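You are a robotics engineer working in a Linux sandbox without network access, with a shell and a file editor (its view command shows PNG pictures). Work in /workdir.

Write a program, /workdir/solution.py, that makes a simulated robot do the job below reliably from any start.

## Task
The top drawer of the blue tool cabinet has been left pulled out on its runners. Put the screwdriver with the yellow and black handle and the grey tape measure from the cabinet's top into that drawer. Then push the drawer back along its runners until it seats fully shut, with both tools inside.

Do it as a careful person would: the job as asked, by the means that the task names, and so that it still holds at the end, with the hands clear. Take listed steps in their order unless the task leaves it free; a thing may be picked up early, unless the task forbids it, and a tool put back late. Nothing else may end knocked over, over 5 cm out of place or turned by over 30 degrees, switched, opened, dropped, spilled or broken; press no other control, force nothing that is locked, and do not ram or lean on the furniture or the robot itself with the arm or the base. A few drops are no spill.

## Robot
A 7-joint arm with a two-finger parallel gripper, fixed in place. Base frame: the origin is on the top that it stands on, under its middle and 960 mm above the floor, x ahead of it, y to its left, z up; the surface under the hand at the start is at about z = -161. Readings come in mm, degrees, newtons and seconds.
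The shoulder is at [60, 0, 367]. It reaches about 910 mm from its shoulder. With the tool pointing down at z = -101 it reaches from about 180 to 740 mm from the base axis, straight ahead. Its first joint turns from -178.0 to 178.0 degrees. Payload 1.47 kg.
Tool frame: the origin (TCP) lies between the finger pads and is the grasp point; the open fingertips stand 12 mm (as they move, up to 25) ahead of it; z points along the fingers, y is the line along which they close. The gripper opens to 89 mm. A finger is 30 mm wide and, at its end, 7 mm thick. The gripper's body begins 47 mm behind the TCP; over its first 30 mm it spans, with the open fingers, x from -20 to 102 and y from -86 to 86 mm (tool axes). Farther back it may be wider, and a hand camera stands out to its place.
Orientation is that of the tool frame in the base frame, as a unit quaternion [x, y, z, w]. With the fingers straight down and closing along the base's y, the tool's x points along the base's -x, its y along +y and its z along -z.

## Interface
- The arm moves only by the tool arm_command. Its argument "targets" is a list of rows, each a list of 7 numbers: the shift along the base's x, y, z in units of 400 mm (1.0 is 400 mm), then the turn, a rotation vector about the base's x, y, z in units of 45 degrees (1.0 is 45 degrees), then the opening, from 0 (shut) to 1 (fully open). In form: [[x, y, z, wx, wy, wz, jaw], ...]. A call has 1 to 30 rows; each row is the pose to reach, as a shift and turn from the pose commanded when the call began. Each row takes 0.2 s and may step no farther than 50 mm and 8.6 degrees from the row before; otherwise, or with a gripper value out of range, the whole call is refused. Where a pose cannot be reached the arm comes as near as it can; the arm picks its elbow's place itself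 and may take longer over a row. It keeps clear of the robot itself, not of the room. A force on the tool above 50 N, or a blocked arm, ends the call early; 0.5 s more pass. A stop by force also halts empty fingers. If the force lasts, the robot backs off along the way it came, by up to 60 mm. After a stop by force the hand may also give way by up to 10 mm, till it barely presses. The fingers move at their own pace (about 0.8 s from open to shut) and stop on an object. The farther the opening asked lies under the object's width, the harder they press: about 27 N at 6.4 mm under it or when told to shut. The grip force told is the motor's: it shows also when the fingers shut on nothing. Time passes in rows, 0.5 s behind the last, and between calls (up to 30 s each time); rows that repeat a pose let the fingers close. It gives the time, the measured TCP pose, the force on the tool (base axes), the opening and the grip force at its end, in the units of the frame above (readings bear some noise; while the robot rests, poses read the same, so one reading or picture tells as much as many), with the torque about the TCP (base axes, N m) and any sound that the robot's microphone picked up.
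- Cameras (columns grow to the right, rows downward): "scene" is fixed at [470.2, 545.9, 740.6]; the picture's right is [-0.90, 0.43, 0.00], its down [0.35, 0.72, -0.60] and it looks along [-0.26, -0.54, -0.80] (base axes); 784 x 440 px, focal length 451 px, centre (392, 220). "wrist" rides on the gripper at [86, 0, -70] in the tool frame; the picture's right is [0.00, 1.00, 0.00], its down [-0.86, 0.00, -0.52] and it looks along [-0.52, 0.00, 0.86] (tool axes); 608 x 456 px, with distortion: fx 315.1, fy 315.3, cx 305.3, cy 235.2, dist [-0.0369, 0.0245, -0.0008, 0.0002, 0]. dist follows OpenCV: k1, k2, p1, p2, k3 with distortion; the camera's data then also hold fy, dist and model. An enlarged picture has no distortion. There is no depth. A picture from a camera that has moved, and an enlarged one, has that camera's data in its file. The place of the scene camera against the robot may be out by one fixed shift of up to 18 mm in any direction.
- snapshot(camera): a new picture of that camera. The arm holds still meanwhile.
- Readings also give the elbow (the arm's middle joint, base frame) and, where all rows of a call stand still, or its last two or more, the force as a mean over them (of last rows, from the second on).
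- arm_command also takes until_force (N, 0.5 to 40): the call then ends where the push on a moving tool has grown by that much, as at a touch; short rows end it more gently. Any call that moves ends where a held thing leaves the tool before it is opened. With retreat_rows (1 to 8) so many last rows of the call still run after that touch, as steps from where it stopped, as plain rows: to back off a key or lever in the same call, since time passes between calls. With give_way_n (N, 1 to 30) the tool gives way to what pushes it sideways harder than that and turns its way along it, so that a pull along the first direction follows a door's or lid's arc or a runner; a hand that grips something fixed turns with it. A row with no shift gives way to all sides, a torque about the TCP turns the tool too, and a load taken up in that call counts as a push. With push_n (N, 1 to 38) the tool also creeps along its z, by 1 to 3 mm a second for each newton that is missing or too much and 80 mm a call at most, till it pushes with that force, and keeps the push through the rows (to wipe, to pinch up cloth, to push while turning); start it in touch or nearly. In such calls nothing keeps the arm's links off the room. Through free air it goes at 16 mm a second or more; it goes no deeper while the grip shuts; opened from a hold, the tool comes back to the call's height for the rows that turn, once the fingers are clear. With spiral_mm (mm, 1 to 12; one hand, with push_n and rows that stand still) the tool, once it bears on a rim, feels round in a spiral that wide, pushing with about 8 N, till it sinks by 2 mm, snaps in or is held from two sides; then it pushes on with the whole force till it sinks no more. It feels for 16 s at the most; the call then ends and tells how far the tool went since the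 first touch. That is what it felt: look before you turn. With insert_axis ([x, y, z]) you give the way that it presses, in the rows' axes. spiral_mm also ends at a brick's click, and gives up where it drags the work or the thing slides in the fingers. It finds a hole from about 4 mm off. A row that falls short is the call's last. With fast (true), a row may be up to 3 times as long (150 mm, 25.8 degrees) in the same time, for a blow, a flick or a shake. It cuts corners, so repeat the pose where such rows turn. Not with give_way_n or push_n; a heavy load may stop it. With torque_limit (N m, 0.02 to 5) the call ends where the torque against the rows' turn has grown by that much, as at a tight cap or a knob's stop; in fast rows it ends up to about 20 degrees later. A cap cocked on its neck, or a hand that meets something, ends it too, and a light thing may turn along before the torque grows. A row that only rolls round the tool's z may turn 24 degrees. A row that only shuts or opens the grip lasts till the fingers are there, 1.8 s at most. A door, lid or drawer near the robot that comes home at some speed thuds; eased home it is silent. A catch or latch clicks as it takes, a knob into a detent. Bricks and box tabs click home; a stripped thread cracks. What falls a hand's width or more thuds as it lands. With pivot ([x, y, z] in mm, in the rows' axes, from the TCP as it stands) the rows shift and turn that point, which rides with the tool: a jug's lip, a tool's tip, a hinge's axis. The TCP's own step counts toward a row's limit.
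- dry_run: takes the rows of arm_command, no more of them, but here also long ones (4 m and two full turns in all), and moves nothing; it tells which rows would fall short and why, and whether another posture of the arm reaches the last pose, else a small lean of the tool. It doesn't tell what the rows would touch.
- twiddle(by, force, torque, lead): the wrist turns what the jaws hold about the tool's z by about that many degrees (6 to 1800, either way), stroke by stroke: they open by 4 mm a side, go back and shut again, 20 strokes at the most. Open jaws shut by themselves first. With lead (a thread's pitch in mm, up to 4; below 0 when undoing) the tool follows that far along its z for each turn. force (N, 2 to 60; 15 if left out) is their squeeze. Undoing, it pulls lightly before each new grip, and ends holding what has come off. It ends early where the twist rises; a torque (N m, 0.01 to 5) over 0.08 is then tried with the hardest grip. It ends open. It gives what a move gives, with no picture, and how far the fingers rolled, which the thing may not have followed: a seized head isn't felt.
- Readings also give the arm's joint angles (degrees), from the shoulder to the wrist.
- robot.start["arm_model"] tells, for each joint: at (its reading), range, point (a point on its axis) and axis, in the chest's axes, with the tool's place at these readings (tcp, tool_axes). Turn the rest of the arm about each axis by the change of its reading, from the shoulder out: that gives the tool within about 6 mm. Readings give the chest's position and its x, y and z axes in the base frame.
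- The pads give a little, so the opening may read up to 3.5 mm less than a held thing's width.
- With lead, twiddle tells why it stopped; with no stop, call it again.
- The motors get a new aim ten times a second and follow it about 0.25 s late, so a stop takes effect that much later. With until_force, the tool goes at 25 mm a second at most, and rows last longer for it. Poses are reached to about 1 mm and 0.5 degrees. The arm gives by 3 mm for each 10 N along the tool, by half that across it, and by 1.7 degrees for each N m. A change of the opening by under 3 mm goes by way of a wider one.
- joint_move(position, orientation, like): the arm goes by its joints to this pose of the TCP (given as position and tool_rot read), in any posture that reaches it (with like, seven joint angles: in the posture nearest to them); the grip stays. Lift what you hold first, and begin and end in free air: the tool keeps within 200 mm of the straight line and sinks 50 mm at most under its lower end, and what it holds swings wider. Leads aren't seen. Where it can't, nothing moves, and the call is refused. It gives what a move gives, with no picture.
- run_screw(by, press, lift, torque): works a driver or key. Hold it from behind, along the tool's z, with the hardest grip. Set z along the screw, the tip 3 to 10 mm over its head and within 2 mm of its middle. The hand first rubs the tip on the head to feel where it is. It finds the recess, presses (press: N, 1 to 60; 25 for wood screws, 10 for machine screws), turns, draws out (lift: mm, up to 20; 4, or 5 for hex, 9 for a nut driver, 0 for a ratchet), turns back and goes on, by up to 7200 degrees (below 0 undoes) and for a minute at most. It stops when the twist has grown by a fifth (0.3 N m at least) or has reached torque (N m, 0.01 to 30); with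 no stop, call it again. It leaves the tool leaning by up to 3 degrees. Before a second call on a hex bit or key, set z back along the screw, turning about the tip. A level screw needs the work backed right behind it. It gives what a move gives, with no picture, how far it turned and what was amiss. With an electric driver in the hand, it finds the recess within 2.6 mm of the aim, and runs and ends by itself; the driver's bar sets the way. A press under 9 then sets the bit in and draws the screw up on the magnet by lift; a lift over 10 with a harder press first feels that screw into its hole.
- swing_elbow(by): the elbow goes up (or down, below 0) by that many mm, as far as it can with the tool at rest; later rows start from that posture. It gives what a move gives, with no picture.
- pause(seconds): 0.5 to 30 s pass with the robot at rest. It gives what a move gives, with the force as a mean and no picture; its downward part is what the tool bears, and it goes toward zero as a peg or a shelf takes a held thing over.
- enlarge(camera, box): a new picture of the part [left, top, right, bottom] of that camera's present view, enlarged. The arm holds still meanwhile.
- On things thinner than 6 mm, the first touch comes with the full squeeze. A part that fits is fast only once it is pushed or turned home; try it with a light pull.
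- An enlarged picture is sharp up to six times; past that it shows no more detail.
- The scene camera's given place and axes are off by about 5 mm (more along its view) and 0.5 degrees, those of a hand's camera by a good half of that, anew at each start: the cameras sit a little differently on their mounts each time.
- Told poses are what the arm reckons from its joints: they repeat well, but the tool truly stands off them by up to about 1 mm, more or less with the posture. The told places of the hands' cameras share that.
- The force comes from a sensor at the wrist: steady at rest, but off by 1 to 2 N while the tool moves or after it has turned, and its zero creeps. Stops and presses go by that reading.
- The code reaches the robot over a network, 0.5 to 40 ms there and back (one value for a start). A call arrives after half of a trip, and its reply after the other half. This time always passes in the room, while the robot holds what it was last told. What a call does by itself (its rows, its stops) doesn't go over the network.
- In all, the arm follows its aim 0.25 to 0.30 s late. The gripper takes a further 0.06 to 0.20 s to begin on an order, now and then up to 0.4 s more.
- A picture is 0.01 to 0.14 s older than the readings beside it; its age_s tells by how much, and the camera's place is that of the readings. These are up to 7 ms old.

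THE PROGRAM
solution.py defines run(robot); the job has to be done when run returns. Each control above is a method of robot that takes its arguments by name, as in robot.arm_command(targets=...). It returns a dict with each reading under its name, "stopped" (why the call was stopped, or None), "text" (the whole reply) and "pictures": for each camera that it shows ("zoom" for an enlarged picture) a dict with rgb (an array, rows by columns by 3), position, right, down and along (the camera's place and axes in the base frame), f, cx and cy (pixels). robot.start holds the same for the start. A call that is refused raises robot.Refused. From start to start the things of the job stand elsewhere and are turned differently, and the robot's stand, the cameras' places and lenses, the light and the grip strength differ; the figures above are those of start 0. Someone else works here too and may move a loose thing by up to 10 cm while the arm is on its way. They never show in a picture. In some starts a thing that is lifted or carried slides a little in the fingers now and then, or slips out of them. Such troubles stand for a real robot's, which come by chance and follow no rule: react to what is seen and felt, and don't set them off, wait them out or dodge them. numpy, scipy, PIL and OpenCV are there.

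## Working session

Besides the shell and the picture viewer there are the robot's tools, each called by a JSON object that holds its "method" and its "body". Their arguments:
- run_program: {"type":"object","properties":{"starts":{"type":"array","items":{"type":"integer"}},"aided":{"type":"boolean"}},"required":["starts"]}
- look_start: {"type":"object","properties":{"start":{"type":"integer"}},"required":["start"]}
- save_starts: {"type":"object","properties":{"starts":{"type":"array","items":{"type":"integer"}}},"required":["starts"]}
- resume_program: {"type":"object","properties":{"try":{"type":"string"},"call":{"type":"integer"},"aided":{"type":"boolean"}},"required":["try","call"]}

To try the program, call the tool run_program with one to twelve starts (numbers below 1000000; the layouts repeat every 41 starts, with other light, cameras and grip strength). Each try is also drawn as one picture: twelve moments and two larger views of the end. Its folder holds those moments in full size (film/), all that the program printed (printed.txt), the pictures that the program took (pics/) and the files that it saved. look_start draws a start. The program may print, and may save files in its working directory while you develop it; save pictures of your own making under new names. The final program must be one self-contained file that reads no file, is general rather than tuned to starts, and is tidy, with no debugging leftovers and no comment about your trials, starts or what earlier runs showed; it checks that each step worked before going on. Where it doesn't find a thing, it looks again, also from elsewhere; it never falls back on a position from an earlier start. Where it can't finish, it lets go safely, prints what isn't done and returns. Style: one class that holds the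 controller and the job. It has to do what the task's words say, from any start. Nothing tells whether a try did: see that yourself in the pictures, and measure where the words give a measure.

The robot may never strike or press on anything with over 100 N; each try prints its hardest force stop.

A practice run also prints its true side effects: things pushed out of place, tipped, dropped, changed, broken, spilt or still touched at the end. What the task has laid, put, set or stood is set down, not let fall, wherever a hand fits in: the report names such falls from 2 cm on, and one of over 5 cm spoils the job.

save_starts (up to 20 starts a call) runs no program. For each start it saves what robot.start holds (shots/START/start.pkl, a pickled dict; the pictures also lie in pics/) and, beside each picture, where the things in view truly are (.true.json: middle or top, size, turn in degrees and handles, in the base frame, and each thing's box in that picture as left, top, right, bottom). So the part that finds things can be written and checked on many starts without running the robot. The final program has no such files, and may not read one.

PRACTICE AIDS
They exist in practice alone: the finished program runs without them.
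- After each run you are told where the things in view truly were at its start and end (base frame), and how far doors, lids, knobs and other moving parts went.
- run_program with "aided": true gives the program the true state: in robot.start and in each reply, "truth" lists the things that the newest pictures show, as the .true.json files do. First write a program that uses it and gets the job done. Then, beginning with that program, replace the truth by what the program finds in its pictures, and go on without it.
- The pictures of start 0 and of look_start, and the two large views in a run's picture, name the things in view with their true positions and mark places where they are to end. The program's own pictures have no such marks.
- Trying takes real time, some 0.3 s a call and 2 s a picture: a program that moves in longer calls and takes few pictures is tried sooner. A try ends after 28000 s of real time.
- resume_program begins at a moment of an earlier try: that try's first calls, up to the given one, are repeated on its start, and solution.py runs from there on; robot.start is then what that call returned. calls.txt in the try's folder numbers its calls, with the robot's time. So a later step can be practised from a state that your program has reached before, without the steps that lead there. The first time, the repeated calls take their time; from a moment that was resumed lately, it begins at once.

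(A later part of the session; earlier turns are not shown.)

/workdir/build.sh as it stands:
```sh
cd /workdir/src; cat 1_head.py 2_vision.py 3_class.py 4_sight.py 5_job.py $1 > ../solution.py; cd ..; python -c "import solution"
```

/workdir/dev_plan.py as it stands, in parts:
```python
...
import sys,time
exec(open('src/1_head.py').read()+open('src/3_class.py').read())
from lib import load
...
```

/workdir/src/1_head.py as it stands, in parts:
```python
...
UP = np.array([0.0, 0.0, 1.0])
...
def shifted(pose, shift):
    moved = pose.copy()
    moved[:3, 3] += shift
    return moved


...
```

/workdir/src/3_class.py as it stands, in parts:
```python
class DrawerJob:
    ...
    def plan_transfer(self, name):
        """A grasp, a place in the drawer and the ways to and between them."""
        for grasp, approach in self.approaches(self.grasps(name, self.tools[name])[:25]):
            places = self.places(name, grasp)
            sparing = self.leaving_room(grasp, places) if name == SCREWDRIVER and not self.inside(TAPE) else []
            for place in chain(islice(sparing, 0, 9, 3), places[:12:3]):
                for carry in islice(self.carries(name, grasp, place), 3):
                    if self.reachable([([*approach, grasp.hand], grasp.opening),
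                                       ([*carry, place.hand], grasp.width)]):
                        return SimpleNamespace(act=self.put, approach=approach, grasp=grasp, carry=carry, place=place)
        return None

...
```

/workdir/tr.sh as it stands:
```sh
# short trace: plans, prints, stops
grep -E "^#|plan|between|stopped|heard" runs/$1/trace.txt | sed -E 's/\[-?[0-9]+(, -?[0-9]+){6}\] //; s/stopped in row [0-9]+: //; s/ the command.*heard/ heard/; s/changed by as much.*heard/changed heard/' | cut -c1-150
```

```bash
cd /workdir; for r in 023_start69 023_start70 024_start69 024_start83 028_start8 029_start110; do echo == $r; sh tr.sh $r | head -8; done
```

```text
== 023_start69
     plan plan_transfer screwdriver 0.3s None
     plan plan_shift screwdriver 9.7s ('cost 4.1', 'slide', array([130.,  10.,   0.]))
     plan plan_transfer screwdriver 0.3s None
     plan plan_shift screwdriver 9.4s ('cost 4.1', 'slide', array([130.,  11.,   0.]))
       between screwdriver -0.51 [24.   1.5]
# The screwdriver is not between the fingers; looking again.
     plan plan_transfer screwdriver 0.2s None
     plan plan_shift screwdriver 9.4s None
== 023_start70
     plan plan_transfer screwdriver 0.7s ('cost 2.2', 'put', array([  89., -106., -129.]))
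     plan plan_transfer screwdriver 0.2s None
     plan plan_shift screwdriver 9.0s ('cost 4.3', 'slide', array([ 33., -84.,   0.]))
     plan plan_transfer screwdriver 0.2s None
     plan plan_shift screwdriver 9.7s ('cost 3.9', 'slide', array([ -7., -49.,   0.]))
       between screwdriver 0.66 [1.4 0. ]
     plan plan_transfer screwdriver 0.7s ('cost 1.6', 'put', array([ 104., -197., -131.]))
     plan plan_transfer screwdriver 0.7s ('cost 1.6', 'put', array([ 104., -197., -131.]))
== 024_start69
     plan plan_transfer screwdriver 0.3s None
     plan plan_shift screwdriver 9.6s ('cost 4.1', 'slide', array([130.,  11.,   0.]))
     plan plan_transfer screwdriver 0.2s None
     plan plan_shift screwdriver 9.8s ('cost 4.1', 'slide', array([130.,  10.,   0.]))
       between screwdriver 0.50 [3.5 0.5]
   . arm 5 36.9 [155.2, 286.7, 24.7] F [-0.2, 0.3, -0.4] gap 34.1 the force on the tool changed by as much a
     plan plan_transfer screwdriver 0.9s ('cost 1.5', 'put', array([ 103., -101., -134.]))
     plan plan_transfer screwdriver 0.8s ('cost 1.5', 'put', array([ 102., -121., -131.]))
== 024_start83
     plan plan_transfer screwdriver 0.1s None
     plan plan_shift screwdriver 6.5s ('cost 3.9', 'slide', array([-7., 90.,  0.]))
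     plan plan_transfer screwdriver 0.1s None
     plan plan_shift screwdriver 6.8s ('cost 3.9', 'slide', array([-11.,  89.,   0.]))
       between screwdriver 0.52 [0.5 1. ]
   . arm 5 28.2 [97.1, 255.5, 27.4] F [0.0, -0.1, 0.6] gap 33.6 the force on the tool changed by as much a
     plan plan_transfer screwdriver 0.7s ('cost 2.3', 'put', array([  88., -180., -131.]))
     plan plan_transfer screwdriver 0.7s ('cost 2.3', 'put', array([  88., -180., -131.]))
== 028_start8
     plan plan_transfer screwdriver 0.3s None
     plan plan_shift screwdriver 2.1s ('cost 7.1', 'nudge', array([-26.,  -0.,  -0.]))
   . arm 20 168.4 [422.4, 113.6, -105.5] F [-0.3, -0.4, 0.4] gap 0.0 the force on the tool changed by as much 
     plan plan_transfer screwdriver 0.3s None
     plan plan_shift screwdriver 3.0s ('cost 7.5', 'nudge', array([-26., -16.,   0.]))
   . arm 20 200.8 [412.6, 110.2, -105.0] F [-0.7, 0.3, 1.1] gap 0.0 the force on the tool changed by as much 
     plan plan_transfer screwdriver 0.3s None
     plan plan_shift screwdriver 2.6s ('cost 7.4', 'nudge', array([-25., -16.,   0.]))
== 029_start110
     plan plan_transfer screwdriver 0.3s None
     plan plan_shift screwdriver 11.0s ('cost 4.3', 'slide', array([130.,  10.,   0.]))
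     plan plan_transfer screwdriver 0.3s None
     plan plan_shift screwdriver 11.6s ('cost 4.2', 'slide', array([130.,  10.,   0.]))
       between screwdriver 0.50 [6.2 1. ]
   . arm 5 41.4 [151.6, 291.0, 24.8] F [-0.1, 0.0, 0.2] gap 33.6 the force on the tool changed by as much a
     plan plan_transfer screwdriver 0.9s ('cost 1.5', 'put', array([ 104., -121., -134.]))
     plan plan_transfer screwdriver 1.0s ('cost 1.5', 'put', array([ 104., -121., -134.]))
```

```bash
cd /workdir; sh build.sh 9_trace.py; awk 'length>120{print FILENAME": "FNR}' src/[1-5]*.py
```

```text
(no output)
```

{"method": "run_program", "body": {"starts": [107,112,115,116,117,118,119,120,121,122,123,124]}}

```text
start 107: the program ran to its end; ended at 159 s after 85 calls; force stops 0; side effects: none; picture: runs/030_start107/film.png
truly, at the start (base frame, mm): cross screwdriver middle [381.0, 55.0, 15.0], turned 153.0 degrees; top tool cabinet drawer middle [200.0, 249.0, -119.0], slid to 220.0 (shut 0.0, open 375.0); tape measure middle [126.0, -196.0, 33.0], turned -148.0 degrees; insulating tape middle [317.0, -200.0, 10.0], turned 180.0 degrees
truly, at the end (base frame, mm): top tool cabinet drawer middle [200.0, 29.0, -119.0], slid to -0.0 (shut 0.0, open 375.0)
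truly, parts that move: top tool cabinet drawer slides from 0 (shut) to 375 (open) mm: 220 at the start, -0 to 220 on the way, -0 at the end
The screwdriver slipped out of the fingers; looking for it.
Both tools are in the drawer and it is shut.

start 112: the program ran to its end; ended at 134 s after 73 calls; force stops 0; side effects: none; picture: runs/030_start112/film.png
truly, at the start (base frame, mm): cross screwdriver middle [392.0, -96.0, 15.0], turned 148.0 degrees; top tool cabinet drawer middle [353.0, 141.0, -119.0], slid to 220.0 (shut 0.0, open 375.0); tape measure middle [257.0, -156.0, 33.0], turned -102.0 degrees; hex key set middle [372.0, 179.0, -147.0], turned 144.0 degrees
truly, at the end (base frame, mm): top tool cabinet drawer middle [197.0, -15.0, -119.0], slid to -0.0 (shut 0.0, open 375.0)
truly, parts that move: top tool cabinet drawer slides from 0 (shut) to 375 (open) mm: 220 at the start, -0 to 220 on the way, -0 at the end
The screwdriver is not between the fingers; looking again.
Both tools are in the drawer and it is shut.

start 115: the program ran to its end; ended at 130 s after 65 calls; force stops 0; side effects: none; picture: runs/030_start115/film.png
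truly, at the start (base frame, mm): cross screwdriver middle [310.0, 100.0, 15.0], turned -57.0 degrees; top tool cabinet drawer middle [200.0, 449.0, -119.0], slid to 220.0 (shut 0.0, open 375.0); tape measure middle [377.0, -42.0, 33.0], turned -10.0 degrees; insulating tape middle [460.0, -55.0, 10.0], turned 180.0 degrees
truly, at the end (base frame, mm): top tool cabinet drawer middle [200.0, 229.0, -119.0], slid to -0.0 (shut 0.0, open 375.0)
truly, parts that move: top tool cabinet drawer slides from 0 (shut) to 375 (open) mm: 220 at the start, -0 to 220 on the way, -0 at the end
Both tools are in the drawer and it is shut.

start 116: the program ran to its end; ended at 240 s after 135 calls; force stops 0; side effects: none; picture: runs/030_start116/film.png
truly, at the start (base frame, mm): cross screwdriver middle [293.0, -87.0, 15.0], turned -56.0 degrees; top tool cabinet drawer middle [353.0, 141.0, -119.0], slid to 220.0 (shut 0.0, open 375.0); tape measure middle [171.0, -191.0, 33.0], turned 113.0 degrees; insulating tape middle [180.0, -400.0, 10.0], turned 135.0 degrees
truly, at the end (base frame, mm): top tool cabinet drawer middle [197.0, -15.0, -119.0], slid to -0.0 (shut 0.0, open 375.0)
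truly, parts that move: top tool cabinet drawer slides from 0 (shut) to 375 (open) mm: 220 at the start, -0 to 220 on the way, -0 at the end
The screwdriver is not between the fingers; looking again.
The screwdriver slipped out of the fingers; looking for it.
The screwdriver slipped out of the fingers; looking for it.
The tape measure slipped out of the fingers; looking for it.
Both tools are in the drawer and it is shut.

start 117: the program ran to its end; ended at 126 s after 62 calls; force stops 0; side effects: none; picture: runs/030_start117/film.png
truly, at the start (base frame, mm): cross screwdriver middle [464.0, 214.0, 15.0], turned 107.0 degrees; top tool cabinet drawer middle [200.0, 449.0, -119.0], slid to 220.0 (shut 0.0, open 375.0); tape measure middle [278.0, 248.0, 33.0], turned -12.0 degrees; hex key middle [15.0, 392.0, -159.0], turned 177.0 degrees
truly, at the end (base frame, mm): top tool cabinet drawer middle [200.0, 229.0, -119.0], slid to -0.0 (shut 0.0, open 375.0)
truly, parts that move: top tool cabinet drawer slides from 0 (shut) to 375 (open) mm: 220 at the start, -0 to 220 on the way, -0 at the end
Both tools are in the drawer and it is shut.

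start 118: the program ran to its end; ended at 114 s after 58 calls; force stops 0; side effects: none; picture: runs/030_start118/film.png
truly, at the start (base frame, mm): cross screwdriver middle [172.0, 222.0, 15.0], turned 42.0 degrees; top tool cabinet drawer middle [200.0, 449.0, -119.0], slid to 220.0 (shut 0.0, open 375.0); tape measure middle [352.0, 178.0, 33.0], turned 103.0 degrees
truly, at the end (base frame, mm): top tool cabinet drawer middle [200.0, 229.0, -119.0], slid to -0.0 (shut 0.0, open 375.0)
truly, parts that move: top tool cabinet drawer slides from 0 (shut) to 375 (open) mm: 220 at the start, -0 to 220 on the way, -0 at the end
Both tools are in the drawer and it is shut.

start 119: the program ran to its end; ended at 130 s after 69 calls; force stops 0; side effects: none; picture: runs/030_start119/film.png
truly, at the start (base frame, mm): cross screwdriver middle [275.0, -378.0, 15.0], turned -82.0 degrees; top tool cabinet drawer middle [449.0, -200.0, -119.0], slid to 220.0 (shut 0.0, open 375.0); tape measure middle [184.0, -93.0, 33.0], turned -6.0 degrees; hex key set middle [490.0, -186.0, -147.0], turned 99.0 degrees; hex key middle [335.0, -172.0, -159.0], turned 123.0 degrees; hex key middle [392.0, -15.0, -159.0], turned 87.0 degrees
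truly, at the end (base frame, mm): top tool cabinet drawer middle [229.0, -200.0, -119.0], slid to -0.0 (shut 0.0, open 375.0)
truly, parts that move: top tool cabinet drawer slides from 0 (shut) to 375 (open) mm: 220 at the start, -0 to 220 on the way, -0 at the end
The screwdriver is not between the fingers; looking again.
Both tools are in the drawer and it is shut.

start 120: the program ran to its end; ended at 127 s after 63 calls; force stops 0; side effects: none; picture: runs/030_start120/film.png
truly, at the start (base frame, mm): cross screwdriver middle [262.0, -83.0, 15.0], turned 82.0 degrees; top tool cabinet drawer middle [399.0, -50.0, -119.0], slid to 220.0 (shut 0.0, open 375.0); tape measure middle [118.0, -262.0, 33.0], turned -105.0 degrees; hex key middle [342.0, 135.0, -159.0], turned 87.0 degrees
truly, at the end (base frame, mm): top tool cabinet drawer middle [179.0, -50.0, -119.0], slid to -0.0 (shut 0.0, open 375.0)
truly, parts that move: top tool cabinet drawer slides from 0 (shut) to 375 (open) mm: 220 at the start, -0 to 220 on the way, -0 at the end
Both tools are in the drawer and it is shut.

start 121: the program ran to its end; ended at 119 s after 58 calls; force stops 0; side effects: none; picture: runs/030_start121/film.png
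truly, at the start (base frame, mm): cross screwdriver middle [311.0, 244.0, 15.0], turned 19.0 degrees; top tool cabinet drawer middle [100.0, 449.0, -119.0], slid to 220.0 (shut 0.0, open 375.0); tape measure middle [281.0, 129.0, 33.0], turned -39.0 degrees; hex key set middle [86.0, 489.0, -147.0], turned -171.0 degrees; hex key middle [-85.0, 392.0, -159.0], turned 177.0 degrees; hex key middle [72.0, 335.0, -159.0], turned -147.0 degrees
truly, at the end (base frame, mm): top tool cabinet drawer middle [100.0, 229.0, -119.0], slid to -0.0 (shut 0.0, open 375.0)
truly, parts that move: top tool cabinet drawer slides from 0 (shut) to 375 (open) mm: 220 at the start, -0 to 220 on the way, -0 at the end; second tool cabinet drawer slides from 0 (shut) to 375 (open) mm: 0 at the start, 0 to 0 on the way, 0 at the end; third tool cabinet drawer slides from 0 (shut) to 375 (open) mm: 0 at the start, 0 to 0 on the way, 0 at the end
Both tools are in the drawer and it is shut.

start 122: the program ran to its end; ended at 281 s after 145 calls; force stops 0; side effects: none; picture: runs/030_start122/film.png
truly, at the start (base frame, mm): cross screwdriver middle [146.0, -209.0, 15.0], turned 77.0 degrees; top tool cabinet drawer middle [449.0, -200.0, -119.0], slid to 220.0 (shut 0.0, open 375.0); tape measure middle [243.0, -269.0, 33.0], turned 39.0 degrees; insulating tape middle [0.0, -397.0, 10.0], turned 90.0 degrees
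truly, at the end (base frame, mm): top tool cabinet drawer middle [229.0, -200.0, -119.0], slid to -0.0 (shut 0.0, open 375.0)
truly, parts that move: top tool cabinet drawer slides from 0 (shut) to 375 (open) mm: 220 at the start, -0 to 295 on the way, -0 at the end
The screwdriver slipped out of the fingers; looking for it.
The tape measure slipped out of the fingers; looking for it.
Both tools are in the drawer and it is shut.

start 123: the program ran to its end; ended at 119 s after 60 calls; force stops 0; side effects: none; picture: runs/030_start123/film.png
truly, at the start (base frame, mm): cross screwdriver middle [218.0, 208.0, 15.0], turned -30.0 degrees; top tool cabinet drawer middle [459.0, 176.0, -119.0], slid to 220.0 (shut 0.0, open 375.0); tape measure middle [354.0, -95.0, 33.0], turned 10.0 degrees; hex key middle [287.0, 266.0, -159.0], turned 132.0 degrees
truly, at the end (base frame, mm): top tool cabinet drawer middle [303.0, 21.0, -119.0], slid to -0.0 (shut 0.0, open 375.0)
truly, parts that move: top tool cabinet drawer slides from 0 (shut) to 375 (open) mm: 220 at the start, -0 to 220 on the way, -0 at the end
Both tools are in the drawer and it is shut.

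start 124: the program ran to its end; ended at 158 s after 78 calls; force stops 0; side effects: none; picture: runs/030_start124/film.png
truly, at the start (base frame, mm): cross screwdriver middle [105.0, 190.0, 15.0], turned 98.0 degrees; top tool cabinet drawer middle [388.0, 247.0, -119.0], slid to 220.0 (shut 0.0, open 375.0); tape measure middle [281.0, 0.0, 33.0], turned 180.0 degrees; insulating tape middle [154.0, -154.0, 10.0], turned 135.0 degrees; hex key set middle [407.0, 285.0, -147.0], turned 144.0 degrees; hex key middle [287.0, 186.0, -159.0], turned 168.0 degrees
truly, at the end (base frame, mm): top tool cabinet drawer middle [233.0, 91.0, -119.0], slid to -0.0 (shut 0.0, open 375.0)
truly, parts that move: top tool cabinet drawer slides from 0 (shut) to 375 (open) mm: 220 at the start, -0 to 220 on the way, -0 at the end; second tool cabinet drawer slides from 0 (shut) to 375 (open) mm: 0 at the start, 0 to 0 on the way, 0 at the end
Both tools are in the drawer and it is shut.
```

```bash
cd /workdir; for r in 112 116 119 122; do echo == $r; sh tr.sh 030_start$r; done; grep -B8 -A8 "not between" runs/030_start112/trace.txt | cut -c1-180
```

```text
== 112
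     plan plan_transfer screwdriver 2.5s ('cost 2.6', 'put', array([ 110., -178., -129.]))
     plan plan_transfer screwdriver 2.4s ('cost 2.6', 'put', array([ 102., -176., -129.]))
   . arm 14 18.7 [420.9, -118.2, 52.2] F [0.8, 0.1, 1.4] gap 58.7 the force on the tool changed by as much 
# The screwdriver is not between the fingers; looking again.
     plan plan_transfer screwdriver 2.0s ('cost 1.4', 'put', array([ 103., -159., -134.]))
     plan plan_transfer screwdriver 1.9s ('cost 1.4', 'put', array([ 103., -159., -134.]))
       between screwdriver 0.23 [5.3 0.5]
   . arm 13 52.1 [468.8, 29.9, -134.5] F [-0.1, 0.0, 0.1] gap 33.2 the force on the tool changed by as much 
     plan plan_transfer tape measure 0.8s ('cost 0.7', 'put', array([ 103.,  200., -108.]))
     plan plan_transfer tape measure 0.8s ('cost 0.7', 'put', array([ 104.,  200., -108.]))
       between tape measure 0.76 [2.2 2. ]
   . arm 13 95.7 [214.4, 285.0, -99.5] F [0.2, 0.1, -2.7] gap 31.9 the force on the tool changed by as much a
   . arm 20 130.7 [317.7, 104.4, -47.0] F [0.3, 0.6, -0.1] gap 0.0 the force on the tool changed heard: click
# Both tools are in the drawer and it is shut.
== 116
     plan plan_transfer screwdriver 2.1s ('cost 1.5', 'put', array([ 102., -121., -131.]))
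     plan plan_transfer screwdriver 2.5s ('cost 1.5', 'put', array([ 102., -121., -131.]))
   . arm 15 25.7 [270.4, -56.0, 41.2] F [0.0, 0.2, 0.2] gap 58.8 the force on the tool changed by as much 
# The screwdriver is not between the fingers; looking again.
     plan plan_transfer screwdriver 2.5s ('cost 1.6', 'put', array([ 102., -121., -131.]))
     plan plan_transfer screwdriver 2.1s ('cost 1.6', 'put', array([ 102., -121., -131.]))
       between screwdriver 0.50 [1.6 0. ]
   . arm 22 49.7 [444.7, 53.0, -30.1] F [-0.1, 0.0, 0.0] gap 0.0 the held thing left the tool; the command
# The screwdriver slipped out of the fingers; looking for it.
     plan plan_transfer screwdriver 1.4s ('cost 2.2', 'put', array([ 109.,  197., -131.]))
     plan plan_transfer screwdriver 1.5s ('cost 2.2', 'put', array([ 102.,  219., -126.]))
       between screwdriver 0.38 [2.1 0.5]
   . arm 14 81.1 [449.0, 51.0, -2.4] F [0.8, 0.2, 0.6] gap 0.0 the held thing left the tool; the command
# The screwdriver slipped out of the fingers; looking for it.
     plan plan_transfer screwdriver 1.4s ('cost 2.4', 'put', array([ 102.,  199., -131.]))
     plan plan_transfer screwdriver 1.4s ('cost 2.9', 'put', array([ 102.,  199., -127.]))
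       between screwdriver 0.45 [0. 2.]
   . arm 13 126.8 [219.9, 280.3, -118.7] F [0.0, 0.1, -0.7] gap 32.4 the arm was blocked (arm near the robot's 
     plan plan_transfer tape measure 0.9s ('cost 0.8', 'put', array([ 103., -104., -108.]))
     plan plan_transfer tape measure 0.9s ('cost 0.8', 'put', array([ 103., -104., -108.]))
       between tape measure 0.84 [3.4 2. ]
   . arm 22 163.5 [433.0, 63.9, 21.0] F [-0.4, -0.1, -0.2] gap 0.0 the held thing left the tool; heard: thud
# The tape measure slipped out of the fingers; looking for it.
     plan plan_transfer tape measure 0.9s ('cost 1.2', 'put', array([ 102., -200., -108.]))
     plan plan_transfer tape measure 1.0s ('cost 1.4', 'put', array([ 102., -180., -108.]))
       between tape measure 1.00 [3.6 0. ]
   . arm 13 202.4 [486.0, 9.9, -107.4] F [-0.1, 0.0, -2.5] gap 31.9 the force on the tool changed by as much 
   . arm 20 236.8 [321.6, 102.8, -47.8] F [0.6, 0.9, -0.3] gap 0.0 the force on the tool changed heard: click
# Both tools are in the drawer and it is shut.
== 119
     plan plan_transfer screwdriver 2.6s ('cost 1.4', 'put', array([ 104., -121., -134.]))
     plan plan_transfer screwdriver 2.3s ('cost 1.4', 'put', array([ 104., -121., -134.]))
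       between screwdriver -0.68 [ 4.5 12. ]
# The screwdriver is not between the fingers; looking again.
     plan plan_transfer screwdriver 2.5s ('cost 1.4', 'put', array([ 104., -101., -134.]))
     plan plan_transfer screwdriver 2.0s ('cost 1.4', 'put', array([ 104., -101., -134.]))
       between screwdriver 0.55 [0.5 1.5]
   . arm 13 52.6 [450.3, -298.2, -134.4] F [-0.1, 0.1, -0.1] gap 33.1 the force on the tool changed by as much 
     plan plan_transfer tape measure 0.9s ('cost 1.6', 'put', array([ 103.,  132., -109.]))
     plan plan_transfer tape measure 0.7s ('cost 1.6', 'put', array([ 103.,  128., -109.]))
       between tape measure 0.30 [11.2 12. ]
   . arm 13 91.8 [450.7, -69.2, -109.6] F [0.0, -0.1, -3.0] gap 32.0 the force on the tool changed by as much 
   . arm 20 127.0 [399.8, -197.1, -49.3] F [1.1, 0.5, 0.3] gap 0.0 the force on the tool changed heard: click
# Both tools are in the drawer and it is shut.
== 122
     plan plan_transfer screwdriver 2.0s ('cost 2.1', 'put', array([ 103., -102., -131.]))
     plan plan_transfer screwdriver 2.2s ('cost 2.0', 'put', array([ 108.,  154., -134.]))
       between screwdriver 0.27 [3.  1.5]
   . arm 16 28.0 [439.0, -80.3, 117.2] F [0.3, 0.4, -0.2] gap 0.0 the held thing left the tool; heard: thud
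# The screwdriver slipped out of the fingers; looking for it.
     plan plan_transfer screwdriver 0.1s None
     plan plan_shift screwdriver 8.0s None
     plan plan_transfer tape measure 1.7s ('cost 0.6', 'put', array([ 110.,  -40., -108.]))
     plan plan_transfer tape measure 1.6s ('cost 0.6', 'put', array([ 110.,  -40., -108.]))
       between tape measure 0.48 [2.9 1. ]
   . arm 8 82.1 [440.2, -243.2, 100.6] F [2.0, 1.9, 0.4] gap 0.0 the held thing left the tool; the commande
# The tape measure slipped out of the fingers; looking for it.
     plan plan_transfer tape measure 1.5s ('cost 0.6', 'put', array([ 110.,  -40., -108.]))
     plan plan_transfer tape measure 1.6s ('cost 0.6', 'put', array([ 110.,  -40., -108.]))
       between tape measure 0.55 [7.5 3. ]
   . arm 13 117.4 [461.8, -239.5, -103.6] F [0.1, 0.1, -2.4] gap 32.0 the force on the tool changed by as much a
     plan plan_transfer screwdriver 0.2s None
     plan plan_shift screwdriver 6.9s ('cost 2.0', 'nudge', array([24., -6.,  0.]))
   . arm 20 148.7 [395.3, -317.9, -103.6] F [0.0, 0.3, 0.9] gap 0.0 the force on the tool changed by as much 
     plan plan_transfer screwdriver 0.2s None
     plan plan_shift screwdriver 7.0s ('cost 1.0', 'nudge', array([ 34., -37.,   0.]))
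   . arm 20 177.6 [404.9, -317.3, -107.2] F [-0.2, -0.1, 0.3] gap 0.0 the force on the tool changed by as much 
     plan plan_transfer screwdriver 0.8s ('cost 4.2', 'put', array([ 110.,   72., -126.]))
     plan plan_transfer screwdriver 0.8s ('cost 4.1', 'put', array([ 146., -113., -131.]))
       between screwdriver 0.44 [4.3 2.5]
   . arm 14 235.5 [497.3, -312.4, -131.2] F [-0.3, -0.2, 0.1] gap 32.9 the force on the tool changed by as much 
   . arm 20 277.6 [400.2, -48.4, -49.4] F [0.9, -0.2, -0.4] gap 0.0 the force on the tool changed heard: click
# Both tools are in the drawer and it is shut.
     plan plan_transfer screwdriver 2.5s ('cost 2.6', 'put', array([ 110., -178., -129.]))
   . arm 12 11.4 [407.2, -114.2, 101.1] F [3.9, 3.0, -1.1] gap 58.7 [-11, 10, 2, 156, 51, 0, -25] 
   . snapshot 1
       screw 0 0.46 [392. -97.  16.] 149
       tape  0 0.11 [ 256. -159.   33.] -109
     plan plan_transfer screwdriver 2.4s ('cost 2.6', 'put', array([ 102., -176., -129.]))
   . arm 1 15.7 [408.0, -115.9, 100.2] F [4.2, 3.2, -1.0] gap 58.7 [-13, 10, 4, 156, 51, 0, -30] 
   . arm 14 18.7 [420.9, -118.2, 52.2] F [0.8, 0.1, 1.4] gap 58.7 [-42, 28, 34, 148, 67, -15, -49] stopped in row 12: the force on the tool changed by as much 
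# The screwdriver is not between the fingers; looking again.
   . arm 3 19.9 [406.9, -116.4, 100.1] F [0.0, -0.1, 0.2] gap 58.7 [-11, 10, 2, 156, 54, 2, -32] 
   . snapshot 2
       screw 0 0.39 [326. -99.  15.] 146
   . arm 3 22.4 [353.4, -109.3, 205.1] F [-0.2, 0.2, -0.2] gap 58.7 [-3, -20, -18, 158, -10, 41, 7] 
   . arm 1 23.5 [353.7, -109.3, 205.1] F [-0.2, -0.1, -0.2] gap 88.7 [-3, -20, -18, 158, -10, 41, 7] 
   . snapshot 3
       screw 0 0.52 [ 327. -100.   16.] 145
       tape  0 0.71 [ 258. -156.   33.] -102
```

View /workdir/runs/030_start122/film.png

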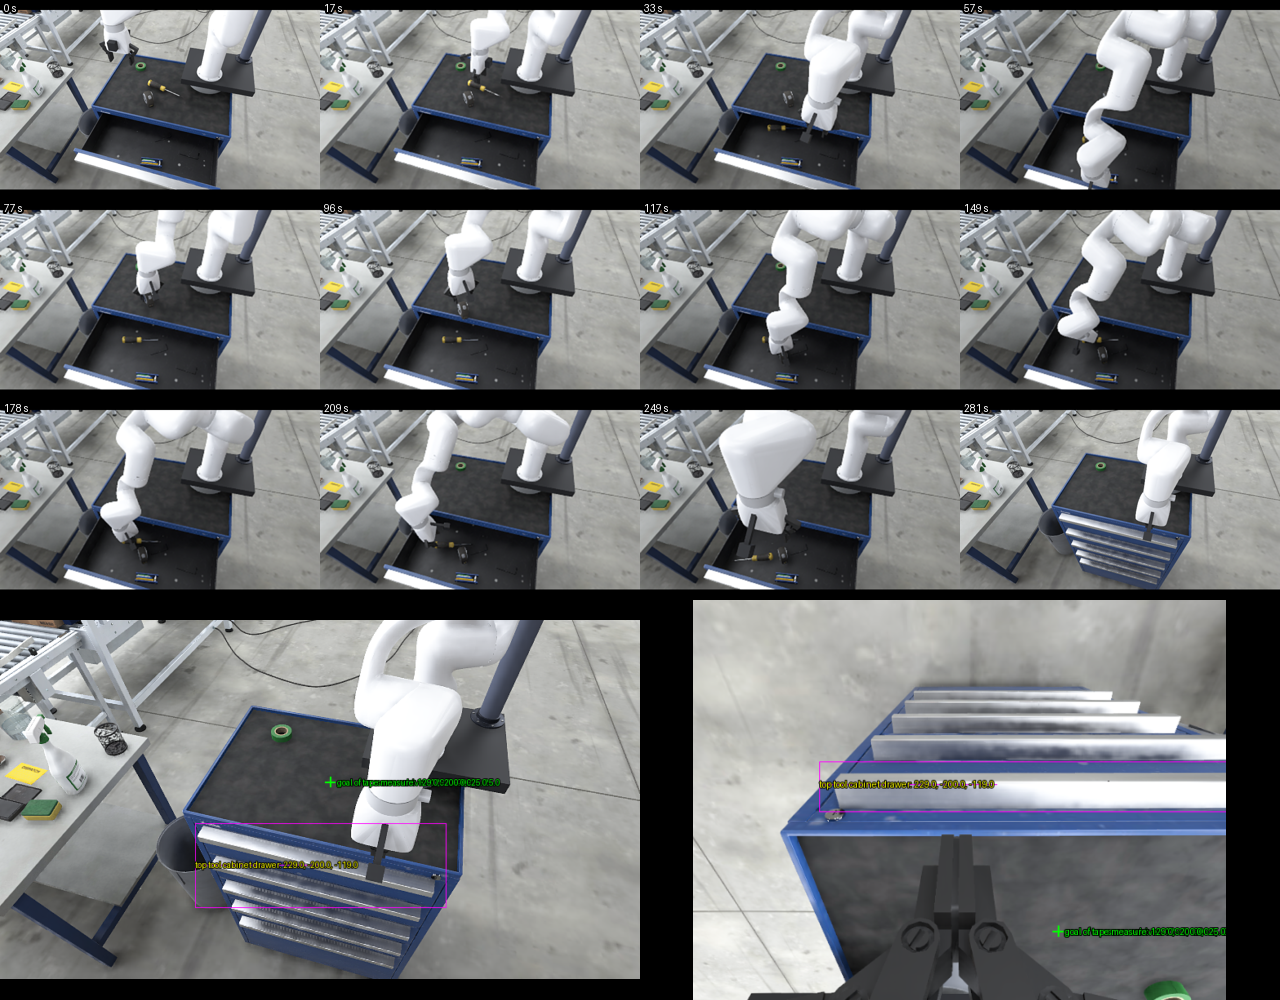

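```bash
cd /workdir; grep -B12 -A8 "was blocked" runs/030_start116/trace.txt | cut -c1-220; grep -l "was blocked" runs/0[23]*/trace.txt; grep -h "was blocked" runs/0[23]*/trace.txt | cut -c1-200
```

```text
       screw -161 0.60 [ 483.   19. -146.] -48
     plan plan_transfer screwdriver 1.4s ('cost 2.9', 'put', array([ 102.,  199., -127.]))
   . arm 9 103.6 [455.3, 50.3, -61.5] F [0.2, 0.0, 0.2] gap 58.8 [11, 47, 0, 133, 20, -1, 39] 
   . arm 2 104.6 [454.1, 49.9, -57.1] F [-0.2, 0.0, -0.1] gap 58.8 [11, 46, 0, 134, 20, 0, 38] 
   . arm 14 107.9 [455.3, 49.4, -125.3] F [0.0, 0.1, 0.2] gap 58.8 [8, 60, 2, 125, 19, -5, 38] 
   . snapshot 11
       between screwdriver 0.45 [0. 2.]
   . arm 1 109.5 [454.9, 49.5, -125.5] F [-0.1, 0.1, 0.3] gap 32.9 [8, 60, 2, 125, 19, -5, 38] 
   . arm 14 112.8 [454.4, 50.2, 82.1] F [0.1, 0.1, -0.8] gap 32.4 [24, 19, -14, 143, 12, 19, 46] 
   . arm 13 116.0 [219.8, 279.9, 82.6] F [-0.3, 0.1, -0.7] gap 32.4 [72, 9, -10, 159, 8, 11, 120] 
   . arm 22 120.9 [219.5, 280.2, -27.0] F [-0.1, 0.1, -0.7] gap 32.4 [60, 37, 4, 151, 15, -8, 113] 
   . arm 16 124.7 [219.8, 280.2, -106.7] F [0.3, -0.2, -0.8] gap 32.4 [58, 56, 5, 141, 15, -17, 112] 
   . arm 13 126.8 [219.9, 280.3, -118.7] F [0.0, 0.1, -0.7] gap 32.4 [61, 58, 0, 140, 1, -18, 125] stopped in row 7: the arm was blocked (arm near the robot's 
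   . arm 1 128.0 [219.9, 280.4, -118.7] F [-0.1, 0.0, 0.0] gap 46.8 [61, 58, 0, 140, 1, -18, 125] 
   . arm 10 130.5 [219.8, 280.1, -68.4] F [-0.2, -0.1, 0.1] gap 46.8 [61, 47, 0, 146, 2, -13, 124] 
   . arm 7 132.4 [219.7, 280.4, 89.9] F [-0.1, 0.0, -0.3] gap 46.8 [66, 7, -5, 159, 2, 14, 125] 
   . snapshot 12
       screw -161 0.83 [ 235.  239. -146.] -63
   . arm 21 138.0 [375.7, 154.5, 300.2] F [0.1, 0.0, -0.3] gap 46.8 [58, -25, -29, 142, -13, 60, -7] 
   . arm 1 139.4 [376.1, 154.2, 300.1] F [0.1, 0.1, -0.2] gap 88.8 [58, -25, -29, 142, -13, 60, -7] 
   . snapshot 13
runs/030_start116/trace.txt
   . arm 13 126.8 [219.9, 280.3, -118.7] F [0.0, 0.1, -0.7] gap 32.4 [61, 58, 0, 140, 1, -18, 125] stopped in row 7: the arm was blocked (arm near the robot's 
```

View /workdir/runs/030_start116/film.png

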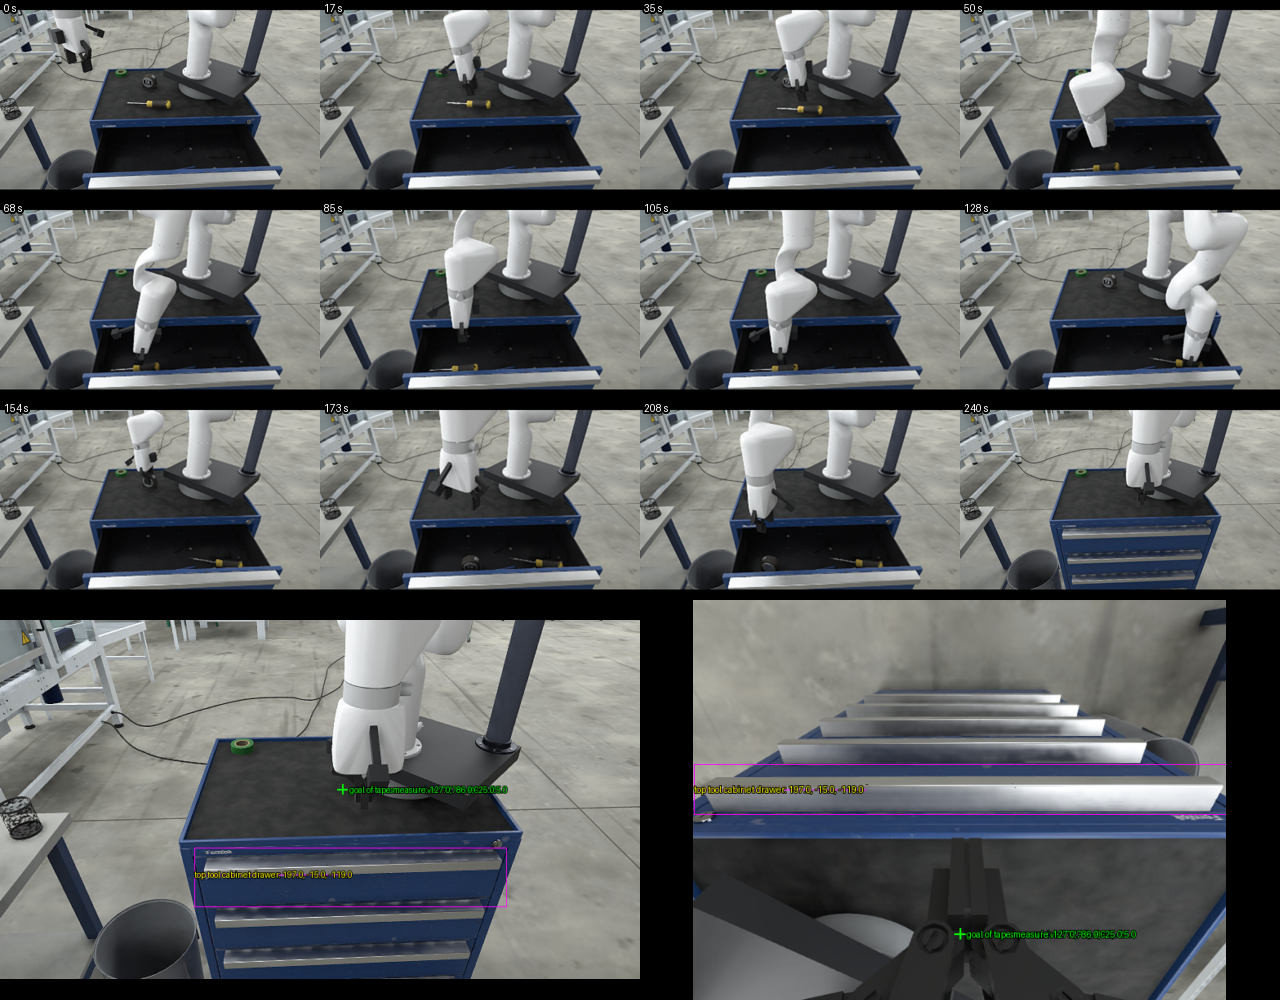

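```bash
cd /workdir; python - <<'E'
def sub(f,a,b):
    s=open(f).read(); assert s.count(a)==1,(f,a,s.count(a)); open(f,'w').write(s.replace(a,b))
sub('src/3_class.py','''([*carry, place.hand], grasp.width)]):''','''([*carry, shifted(place.hand, -12 * UP)], grasp.width)]):''')
E
sh build.sh 9_trace.py
```

```text
(no output)
```

{"method": "run_program", "body": {"starts": [125,126,127,128,129,130,131,132,133,134,135,136]}}

```text
start 125: the program ran to its end; ended at 129 s after 66 calls; force stops 0; side effects: none; picture: runs/031_start125/film.png
truly, at the start (base frame, mm): cross screwdriver middle [225.0, -232.0, 15.0], turned 41.0 degrees; top tool cabinet drawer middle [449.0, -200.0, -119.0], slid to 220.0 (shut 0.0, open 375.0); tape measure middle [71.0, -276.0, 33.0], turned 38.0 degrees; hex key middle [335.0, -172.0, -159.0], turned 123.0 degrees
truly, at the end (base frame, mm): top tool cabinet drawer middle [229.0, -200.0, -119.0], slid to -0.0 (shut 0.0, open 375.0)
truly, parts that move: top tool cabinet drawer slides from 0 (shut) to 375 (open) mm: 220 at the start, -0 to 220 on the way, -0 at the end; second tool cabinet drawer slides from 0 (shut) to 375 (open) mm: 0 at the start, 0 to 0 on the way, 0 at the end
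Both tools are in the drawer and it is shut.

start 126: the program ran to its end; ended at 123 s after 60 calls; force stops 0; side effects: none; picture: runs/031_start126/film.png
truly, at the start (base frame, mm): cross screwdriver middle [255.0, -30.0, 15.0], turned 130.0 degrees; top tool cabinet drawer middle [459.0, 176.0, -119.0], slid to 220.0 (shut 0.0, open 375.0); tape measure middle [387.0, -120.0, 33.0], turned -129.0 degrees; insulating tape middle [298.0, -298.0, 10.0], turned 135.0 degrees
truly, at the end (base frame, mm): top tool cabinet drawer middle [303.0, 21.0, -119.0], slid to -0.0 (shut 0.0, open 375.0)
truly, parts that move: top tool cabinet drawer slides from 0 (shut) to 375 (open) mm: 220 at the start, -0 to 220 on the way, -0 at the end
Both tools are in the drawer and it is shut.

start 127: the program ran to its end; ended at 116 s after 61 calls; force stops 0; side effects: none; picture: runs/031_start127/film.png
truly, at the start (base frame, mm): cross screwdriver middle [42.0, -243.0, 15.0], turned -151.0 degrees; top tool cabinet drawer middle [349.0, -200.0, -119.0], slid to 220.0 (shut 0.0, open 375.0); tape measure middle [80.0, -432.0, 33.0], turned 104.0 degrees; insulating tape middle [-100.0, -369.0, 10.0], turned 90.0 degrees
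truly, at the end (base frame, mm): top tool cabinet drawer middle [129.0, -200.0, -119.0], slid to -0.0 (shut 0.0, open 375.0)
truly, parts that move: top tool cabinet drawer slides from 0 (shut) to 375 (open) mm: 220 at the start, -0 to 220 on the way, -0 at the end
Both tools are in the drawer and it is shut.

start 128: the program ran to its end; ended at 130 s after 70 calls; force stops 0; side effects: none; picture: runs/031_start128/film.png
truly, at the start (base frame, mm): cross screwdriver middle [274.0, 167.0, 15.0], turned 4.0 degrees; top tool cabinet drawer middle [100.0, 349.0, -119.0], slid to 220.0 (shut 0.0, open 375.0); tape measure middle [254.0, -42.0, 33.0], turned -14.0 degrees
truly, at the end (base frame, mm): top tool cabinet drawer middle [100.0, 129.0, -119.0], slid to -0.0 (shut 0.0, open 375.0)
truly, parts that move: top tool cabinet drawer slides from 0 (shut) to 375 (open) mm: 220 at the start, -0 to 220 on the way, -0 at the end
Both tools are in the drawer and it is shut.

start 129: the program ran to its end; ended at 117 s after 61 calls; force stops 0; side effects: none; picture: runs/031_start129/film.png
truly, at the start (base frame, mm): cross screwdriver middle [177.0, -273.0, 15.0], turned 80.0 degrees; top tool cabinet drawer middle [349.0, -100.0, -119.0], slid to 220.0 (shut 0.0, open 375.0); tape measure middle [217.0, -108.0, 33.0], turned 99.0 degrees
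truly, at the end (base frame, mm): top tool cabinet drawer middle [129.0, -100.0, -119.0], slid to -0.0 (shut 0.0, open 375.0)
truly, parts that move: top tool cabinet drawer slides from 0 (shut) to 375 (open) mm: 220 at the start, -0 to 220 on the way, -0 at the end
Both tools are in the drawer and it is shut.

start 130: the program ran to its end; ended at 308 s after 159 calls; force stops 0; side effects: none; picture: runs/031_start130/film.png
truly, at the start (base frame, mm): cross screwdriver middle [213.0, -62.0, 15.0], turned 61.0 degrees; top tool cabinet drawer middle [399.0, -150.0, -119.0], slid to 220.0 (shut 0.0, open 375.0); tape measure middle [54.0, -317.0, 33.0], turned 49.0 degrees
truly, at the end (base frame, mm): top tool cabinet drawer middle [179.0, -150.0, -119.0], slid to -0.0 (shut 0.0, open 375.0)
truly, parts that move: top tool cabinet drawer slides from 0 (shut) to 375 (open) mm: 220 at the start, -0 to 220 on the way, -0 at the end
The screwdriver slipped out of the fingers; looking for it.
The tape measure slipped out of the fingers; looking for it.
Both tools are in the drawer and it is shut.

start 131: the program ran to its end; ended at 154 s after 87 calls; force stops 0; side effects: none; picture: runs/031_start131/film.png
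truly, at the start (base frame, mm): cross screwdriver middle [140.0, 228.0, 15.0], turned -69.0 degrees; top tool cabinet drawer middle [349.0, 200.0, -119.0], slid to 220.0 (shut 0.0, open 375.0); tape measure middle [34.0, 386.0, 33.0], turned 133.0 degrees; hex key set middle [389.0, 214.0, -147.0], turned 99.0 degrees; hex key middle [235.0, 228.0, -159.0], turned 123.0 degrees
truly, at the end (base frame, mm): top tool cabinet drawer middle [129.0, 200.0, -119.0], slid to -0.0 (shut 0.0, open 375.0)
truly, parts that move: top tool cabinet drawer slides from 0 (shut) to 375 (open) mm: 220 at the start, -0 to 220 on the way, -0 at the end
The screwdriver slipped out of the fingers; looking for it.
The tape measure is not between the fingers; looking again.
Both tools are in the drawer and it is shut.

start 132: the program ran to its end; ended at 176 s after 98 calls; force stops 0; side effects: none; picture: runs/031_start132/film.png
truly, at the start (base frame, mm): cross screwdriver middle [296.0, 2.0, 15.0], turned -80.0 degrees; top tool cabinet drawer middle [388.0, 176.0, -119.0], slid to 220.0 (shut 0.0, open 375.0); tape measure middle [358.0, -241.0, 33.0], turned -86.0 degrees
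truly, at the end (base frame, mm): top tool cabinet drawer middle [233.0, 21.0, -119.0], slid to -0.0 (shut 0.0, open 375.0)
truly, parts that move: top tool cabinet drawer slides from 0 (shut) to 375 (open) mm: 220 at the start, -0 to 220 on the way, -0 at the end
The screwdriver slipped out of the fingers; looking for it.
The tape measure slipped out of the fingers; looking for it.
Both tools are in the drawer and it is shut.

start 133: the program ran to its end; ended at 131 s after 84 calls; force stops 0; side effects: none; picture: runs/031_start133/film.png
truly, at the start (base frame, mm): cross screwdriver middle [216.0, -188.0, 15.0], turned 147.0 degrees; top tool cabinet drawer middle [318.0, 35.0, -119.0], slid to 220.0 (shut 0.0, open 375.0); tape measure middle [-37.0, -261.0, 33.0], turned 1.0 degrees
truly, at the end (base frame, mm): top tool cabinet drawer middle [162.0, -121.0, -119.0], slid to -0.0 (shut 0.0, open 375.0)
truly, parts that move: top tool cabinet drawer slides from 0 (shut) to 375 (open) mm: 220 at the start, -0 to 220 on the way, -0 at the end
Both tools are in the drawer and it is shut.

start 134: the program ran to its end; ended at 137 s after 78 calls; force stops 0; side effects: none; picture: runs/031_start134/film.png
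truly, at the start (base frame, mm): cross screwdriver middle [231.0, 30.0, 15.0], turned 148.0 degrees; top tool cabinet drawer middle [353.0, 212.0, -119.0], slid to 220.0 (shut 0.0, open 375.0); tape measure middle [262.0, -182.0, 33.0], turned 16.0 degrees; hex key set middle [372.0, 250.0, -147.0], turned 144.0 degrees; hex key middle [252.0, 151.0, -159.0], turned 168.0 degrees
truly, at the end (base frame, mm): top tool cabinet drawer middle [197.0, 56.0, -119.0], slid to -0.0 (shut 0.0, open 375.0)
truly, parts that move: top tool cabinet drawer slides from 0 (shut) to 375 (open) mm: 220 at the start, -0 to 220 on the way, -0 at the end
The tape measure slipped out of the fingers; looking for it.
Both tools are in the drawer and it is shut.

start 135: the program ran to its end; ended at 147 s after 79 calls; force stops 0; side effects: none; picture: runs/031_start135/film.png
truly, at the start (base frame, mm): cross screwdriver middle [347.0, -14.0, 15.0], turned -142.0 degrees; top tool cabinet drawer middle [200.0, -249.0, -119.0], slid to 220.0 (shut 0.0, open 375.0); tape measure middle [218.0, 31.0, 33.0], turned 96.0 degrees
truly, at the end (base frame, mm): top tool cabinet drawer middle [200.0, -29.0, -119.0], slid to -0.0 (shut 0.0, open 375.0)
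truly, parts that move: top tool cabinet drawer slides from 0 (shut) to 375 (open) mm: 220 at the start, -0 to 220 on the way, -0 at the end
The tape measure slipped out of the fingers; looking for it.
Both tools are in the drawer and it is shut.

start 136: the program ran to its end; ended at 118 s after 61 calls; force stops 0; side effects: none; picture: runs/031_start136/film.png
truly, at the start (base frame, mm): cross screwdriver middle [449.0, -120.0, 15.0], turned 54.0 degrees; top tool cabinet drawer middle [459.0, 176.0, -119.0], slid to 220.0 (shut 0.0, open 375.0); tape measure middle [299.0, 3.0, 33.0], turned 170.0 degrees; insulating tape middle [288.0, -288.0, 10.0], turned 135.0 degrees
truly, at the end (base frame, mm): top tool cabinet drawer middle [303.0, 21.0, -119.0], slid to -0.0 (shut 0.0, open 375.0)
truly, parts that move: top tool cabinet drawer slides from 0 (shut) to 375 (open) mm: 220 at the start, -0 to 220 on the way, -0 at the end
Both tools are in the drawer and it is shut.
```

```bash
cd /workdir; for r in 130 131; do echo == $r; sh tr.sh 031_start$r; done; grep -c "dry " runs/031_*/trace.txt; grep "dry " runs/031_start133/trace.txt | cut -c1-150 | head -5; grep -h "blocked\|limit" runs/031_*/trace.txt | cut -c1-200
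```

```text
== 130
     plan plan_transfer screwdriver 1.7s ('cost 3.2', 'put', array([  84., -188., -127.]))
     plan plan_transfer screwdriver 1.8s ('cost 3.9', 'put', array([  93., -177., -127.]))
       between screwdriver 0.24 [1.1 0.5]
   . arm 16 34.7 [389.0, -333.2, -58.8] F [0.3, 0.0, -0.1] gap 0.0 the held thing left the tool; heard: thud
# The screwdriver slipped out of the fingers; looking for it.
     plan plan_transfer screwdriver 0.3s None
     plan plan_shift screwdriver 3.3s ('cost 2.8', 'nudge', array([-26.,   1.,   0.]))
   . arm 20 59.3 [465.3, -371.7, -102.3] F [-0.5, 0.4, 0.6] gap 0.0 the force on the tool changed by as much 
     plan plan_transfer screwdriver 0.3s None
     plan plan_shift screwdriver 4.0s ('cost 1.0', 'nudge', array([-26.,   1.,   0.]))
   . arm 20 86.3 [473.3, -374.1, -105.9] F [0.3, 0.8, 1.0] gap 0.0 the force on the tool changed by as much 
     plan plan_transfer screwdriver 0.2s None
     plan plan_shift screwdriver 2.3s ('cost 8.6', 'slide', array([-23., -11.,   0.]))
     plan plan_transfer screwdriver 0.2s None
     plan plan_shift screwdriver 3.6s ('cost 1.0', 'nudge', array([-25.,   1.,   0.]))
   . arm 20 143.7 [461.6, -371.8, -107.6] F [0.5, 0.2, -0.2] gap 0.0 the force on the tool changed by as much 
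     plan plan_transfer screwdriver 1.3s ('cost 2.7', 'put', array([  99.,  128., -127.]))
     plan plan_transfer screwdriver 1.4s ('cost 2.6', 'put', array([  99.,  128., -127.]))
       between screwdriver 0.48 [1.1 0.5]
   . arm 13 190.6 [395.5, -27.7, -125.6] F [0.0, -0.7, -0.6] gap 33.5 the force on the tool changed by as much 
     plan plan_transfer tape measure 0.9s ('cost 2.1', 'put', array([  90., -156., -108.]))
     plan plan_transfer tape measure 1.1s ('cost 0.6', 'put', array([ 103., -160., -108.]))
       between tape measure 0.92 [3.4 4. ]
   . arm 22 224.8 [397.6, -316.0, 45.2] F [0.0, 0.1, -0.1] gap 0.0 the held thing left the tool; heard: thud
# The tape measure slipped out of the fingers; looking for it.
     plan plan_transfer tape measure 1.1s ('cost 0.8', 'put', array([ 102.,  -80., -108.]))
     plan plan_transfer tape measure 1.1s ('cost 0.9', 'put', array([ 103., -200., -108.]))
       between tape measure 0.96 [1.6 1. ]
   . arm 13 266.8 [398.6, -356.3, -106.5] F [0.3, 0.0, -2.4] gap 32.0 the force on the tool changed by as much 
   . arm 21 303.9 [350.3, -155.6, -49.8] F [1.1, 0.0, -0.3] gap 0.0 the force on the tool changed heard: click
# Both tools are in the drawer and it is shut.
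== 131
     plan plan_transfer screwdriver 1.8s ('cost 2.2', 'put', array([ 102., -114., -129.]))
     plan plan_transfer screwdriver 1.7s ('cost 1.8', 'put', array([ 102., -115., -131.]))
       between screwdriver 0.45 [2.1 0.5]
   . arm 19 24.0 [206.9, 271.5, 78.6] F [0.4, -0.8, 0.1] gap 0.0 the held thing left the tool; the commande
# The screwdriver slipped out of the fingers; looking for it.
     plan plan_transfer screwdriver 1.8s ('cost 1.4', 'put', array([ 103., -101., -134.]))
     plan plan_transfer screwdriver 1.9s ('cost 1.4', 'put', array([ 103., -101., -134.]))
       between screwdriver 0.58 [2.1 0.5]
   . arm 13 62.9 [348.3, 96.0, -134.2] F [0.1, -0.4, 0.2] gap 32.7 the force on the tool changed by as much 
     plan plan_transfer tape measure 0.9s ('cost 1.4', 'put', array([ 115.,  163., -108.]))
     plan plan_transfer tape measure 1.0s ('cost 2.0', 'put', array([ 127.,  146., -109.]))
       between tape measure 0.49 [16.4  1.5]
# The tape measure is not between the fingers; looking again.
     plan plan_transfer tape measure 1.0s ('cost 1.3', 'put', array([ 129.,  183., -108.]))
     plan plan_transfer tape measure 0.9s ('cost 0.8', 'put', array([ 129.,  183., -108.]))
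       between tape measure 0.44 [7.1 0.5]
   . arm 13 116.2 [374.3, 378.2, -105.6] F [0.2, 0.0, -2.8] gap 32.0 the force on the tool changed by as much a
   . arm 20 151.3 [299.6, 196.8, -47.4] F [1.0, 0.2, 0.0] gap 0.0 the force on the tool changed heard: click
# Both tools are in the drawer and it is shut.
runs/031_start125/trace.txt:0
runs/031_start126/trace.txt:0
runs/031_start127/trace.txt:0
runs/031_start128/trace.txt:0
runs/031_start129/trace.txt:0
runs/031_start130/trace.txt:0
runs/031_start131/trace.txt:0
runs/031_start132/trace.txt:0
runs/031_start133/trace.txt:18
runs/031_start134/trace.txt:0
runs/031_start135/trace.txt:0
runs/031_start136/trace.txt:0
   . dry 22 row 22 (row 22: the arm would meet the robot's body; short by 7.0 mm and 0.0 degrees; another posture of the arm reaches
   . dry 22 row 22 (row 22: the arm would meet the robot's body; short by 7.0 mm and 0.0 degrees; another posture of the arm reaches
   . dry 24 row 24 (row 24: the arm would meet the robot's body; short by 10.0 mm and 0.0 degrees; another posture of the arm reache
   . dry 22 row 22 (row 22: the arm would meet the robot's body; short by 11.0 mm and 0.0 degrees; another posture of the arm reache
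   . dry 22 row 22 (row 22: the arm would meet the robot's body; short by 11.0 mm and 0.0 degrees; another posture of the arm reache
```

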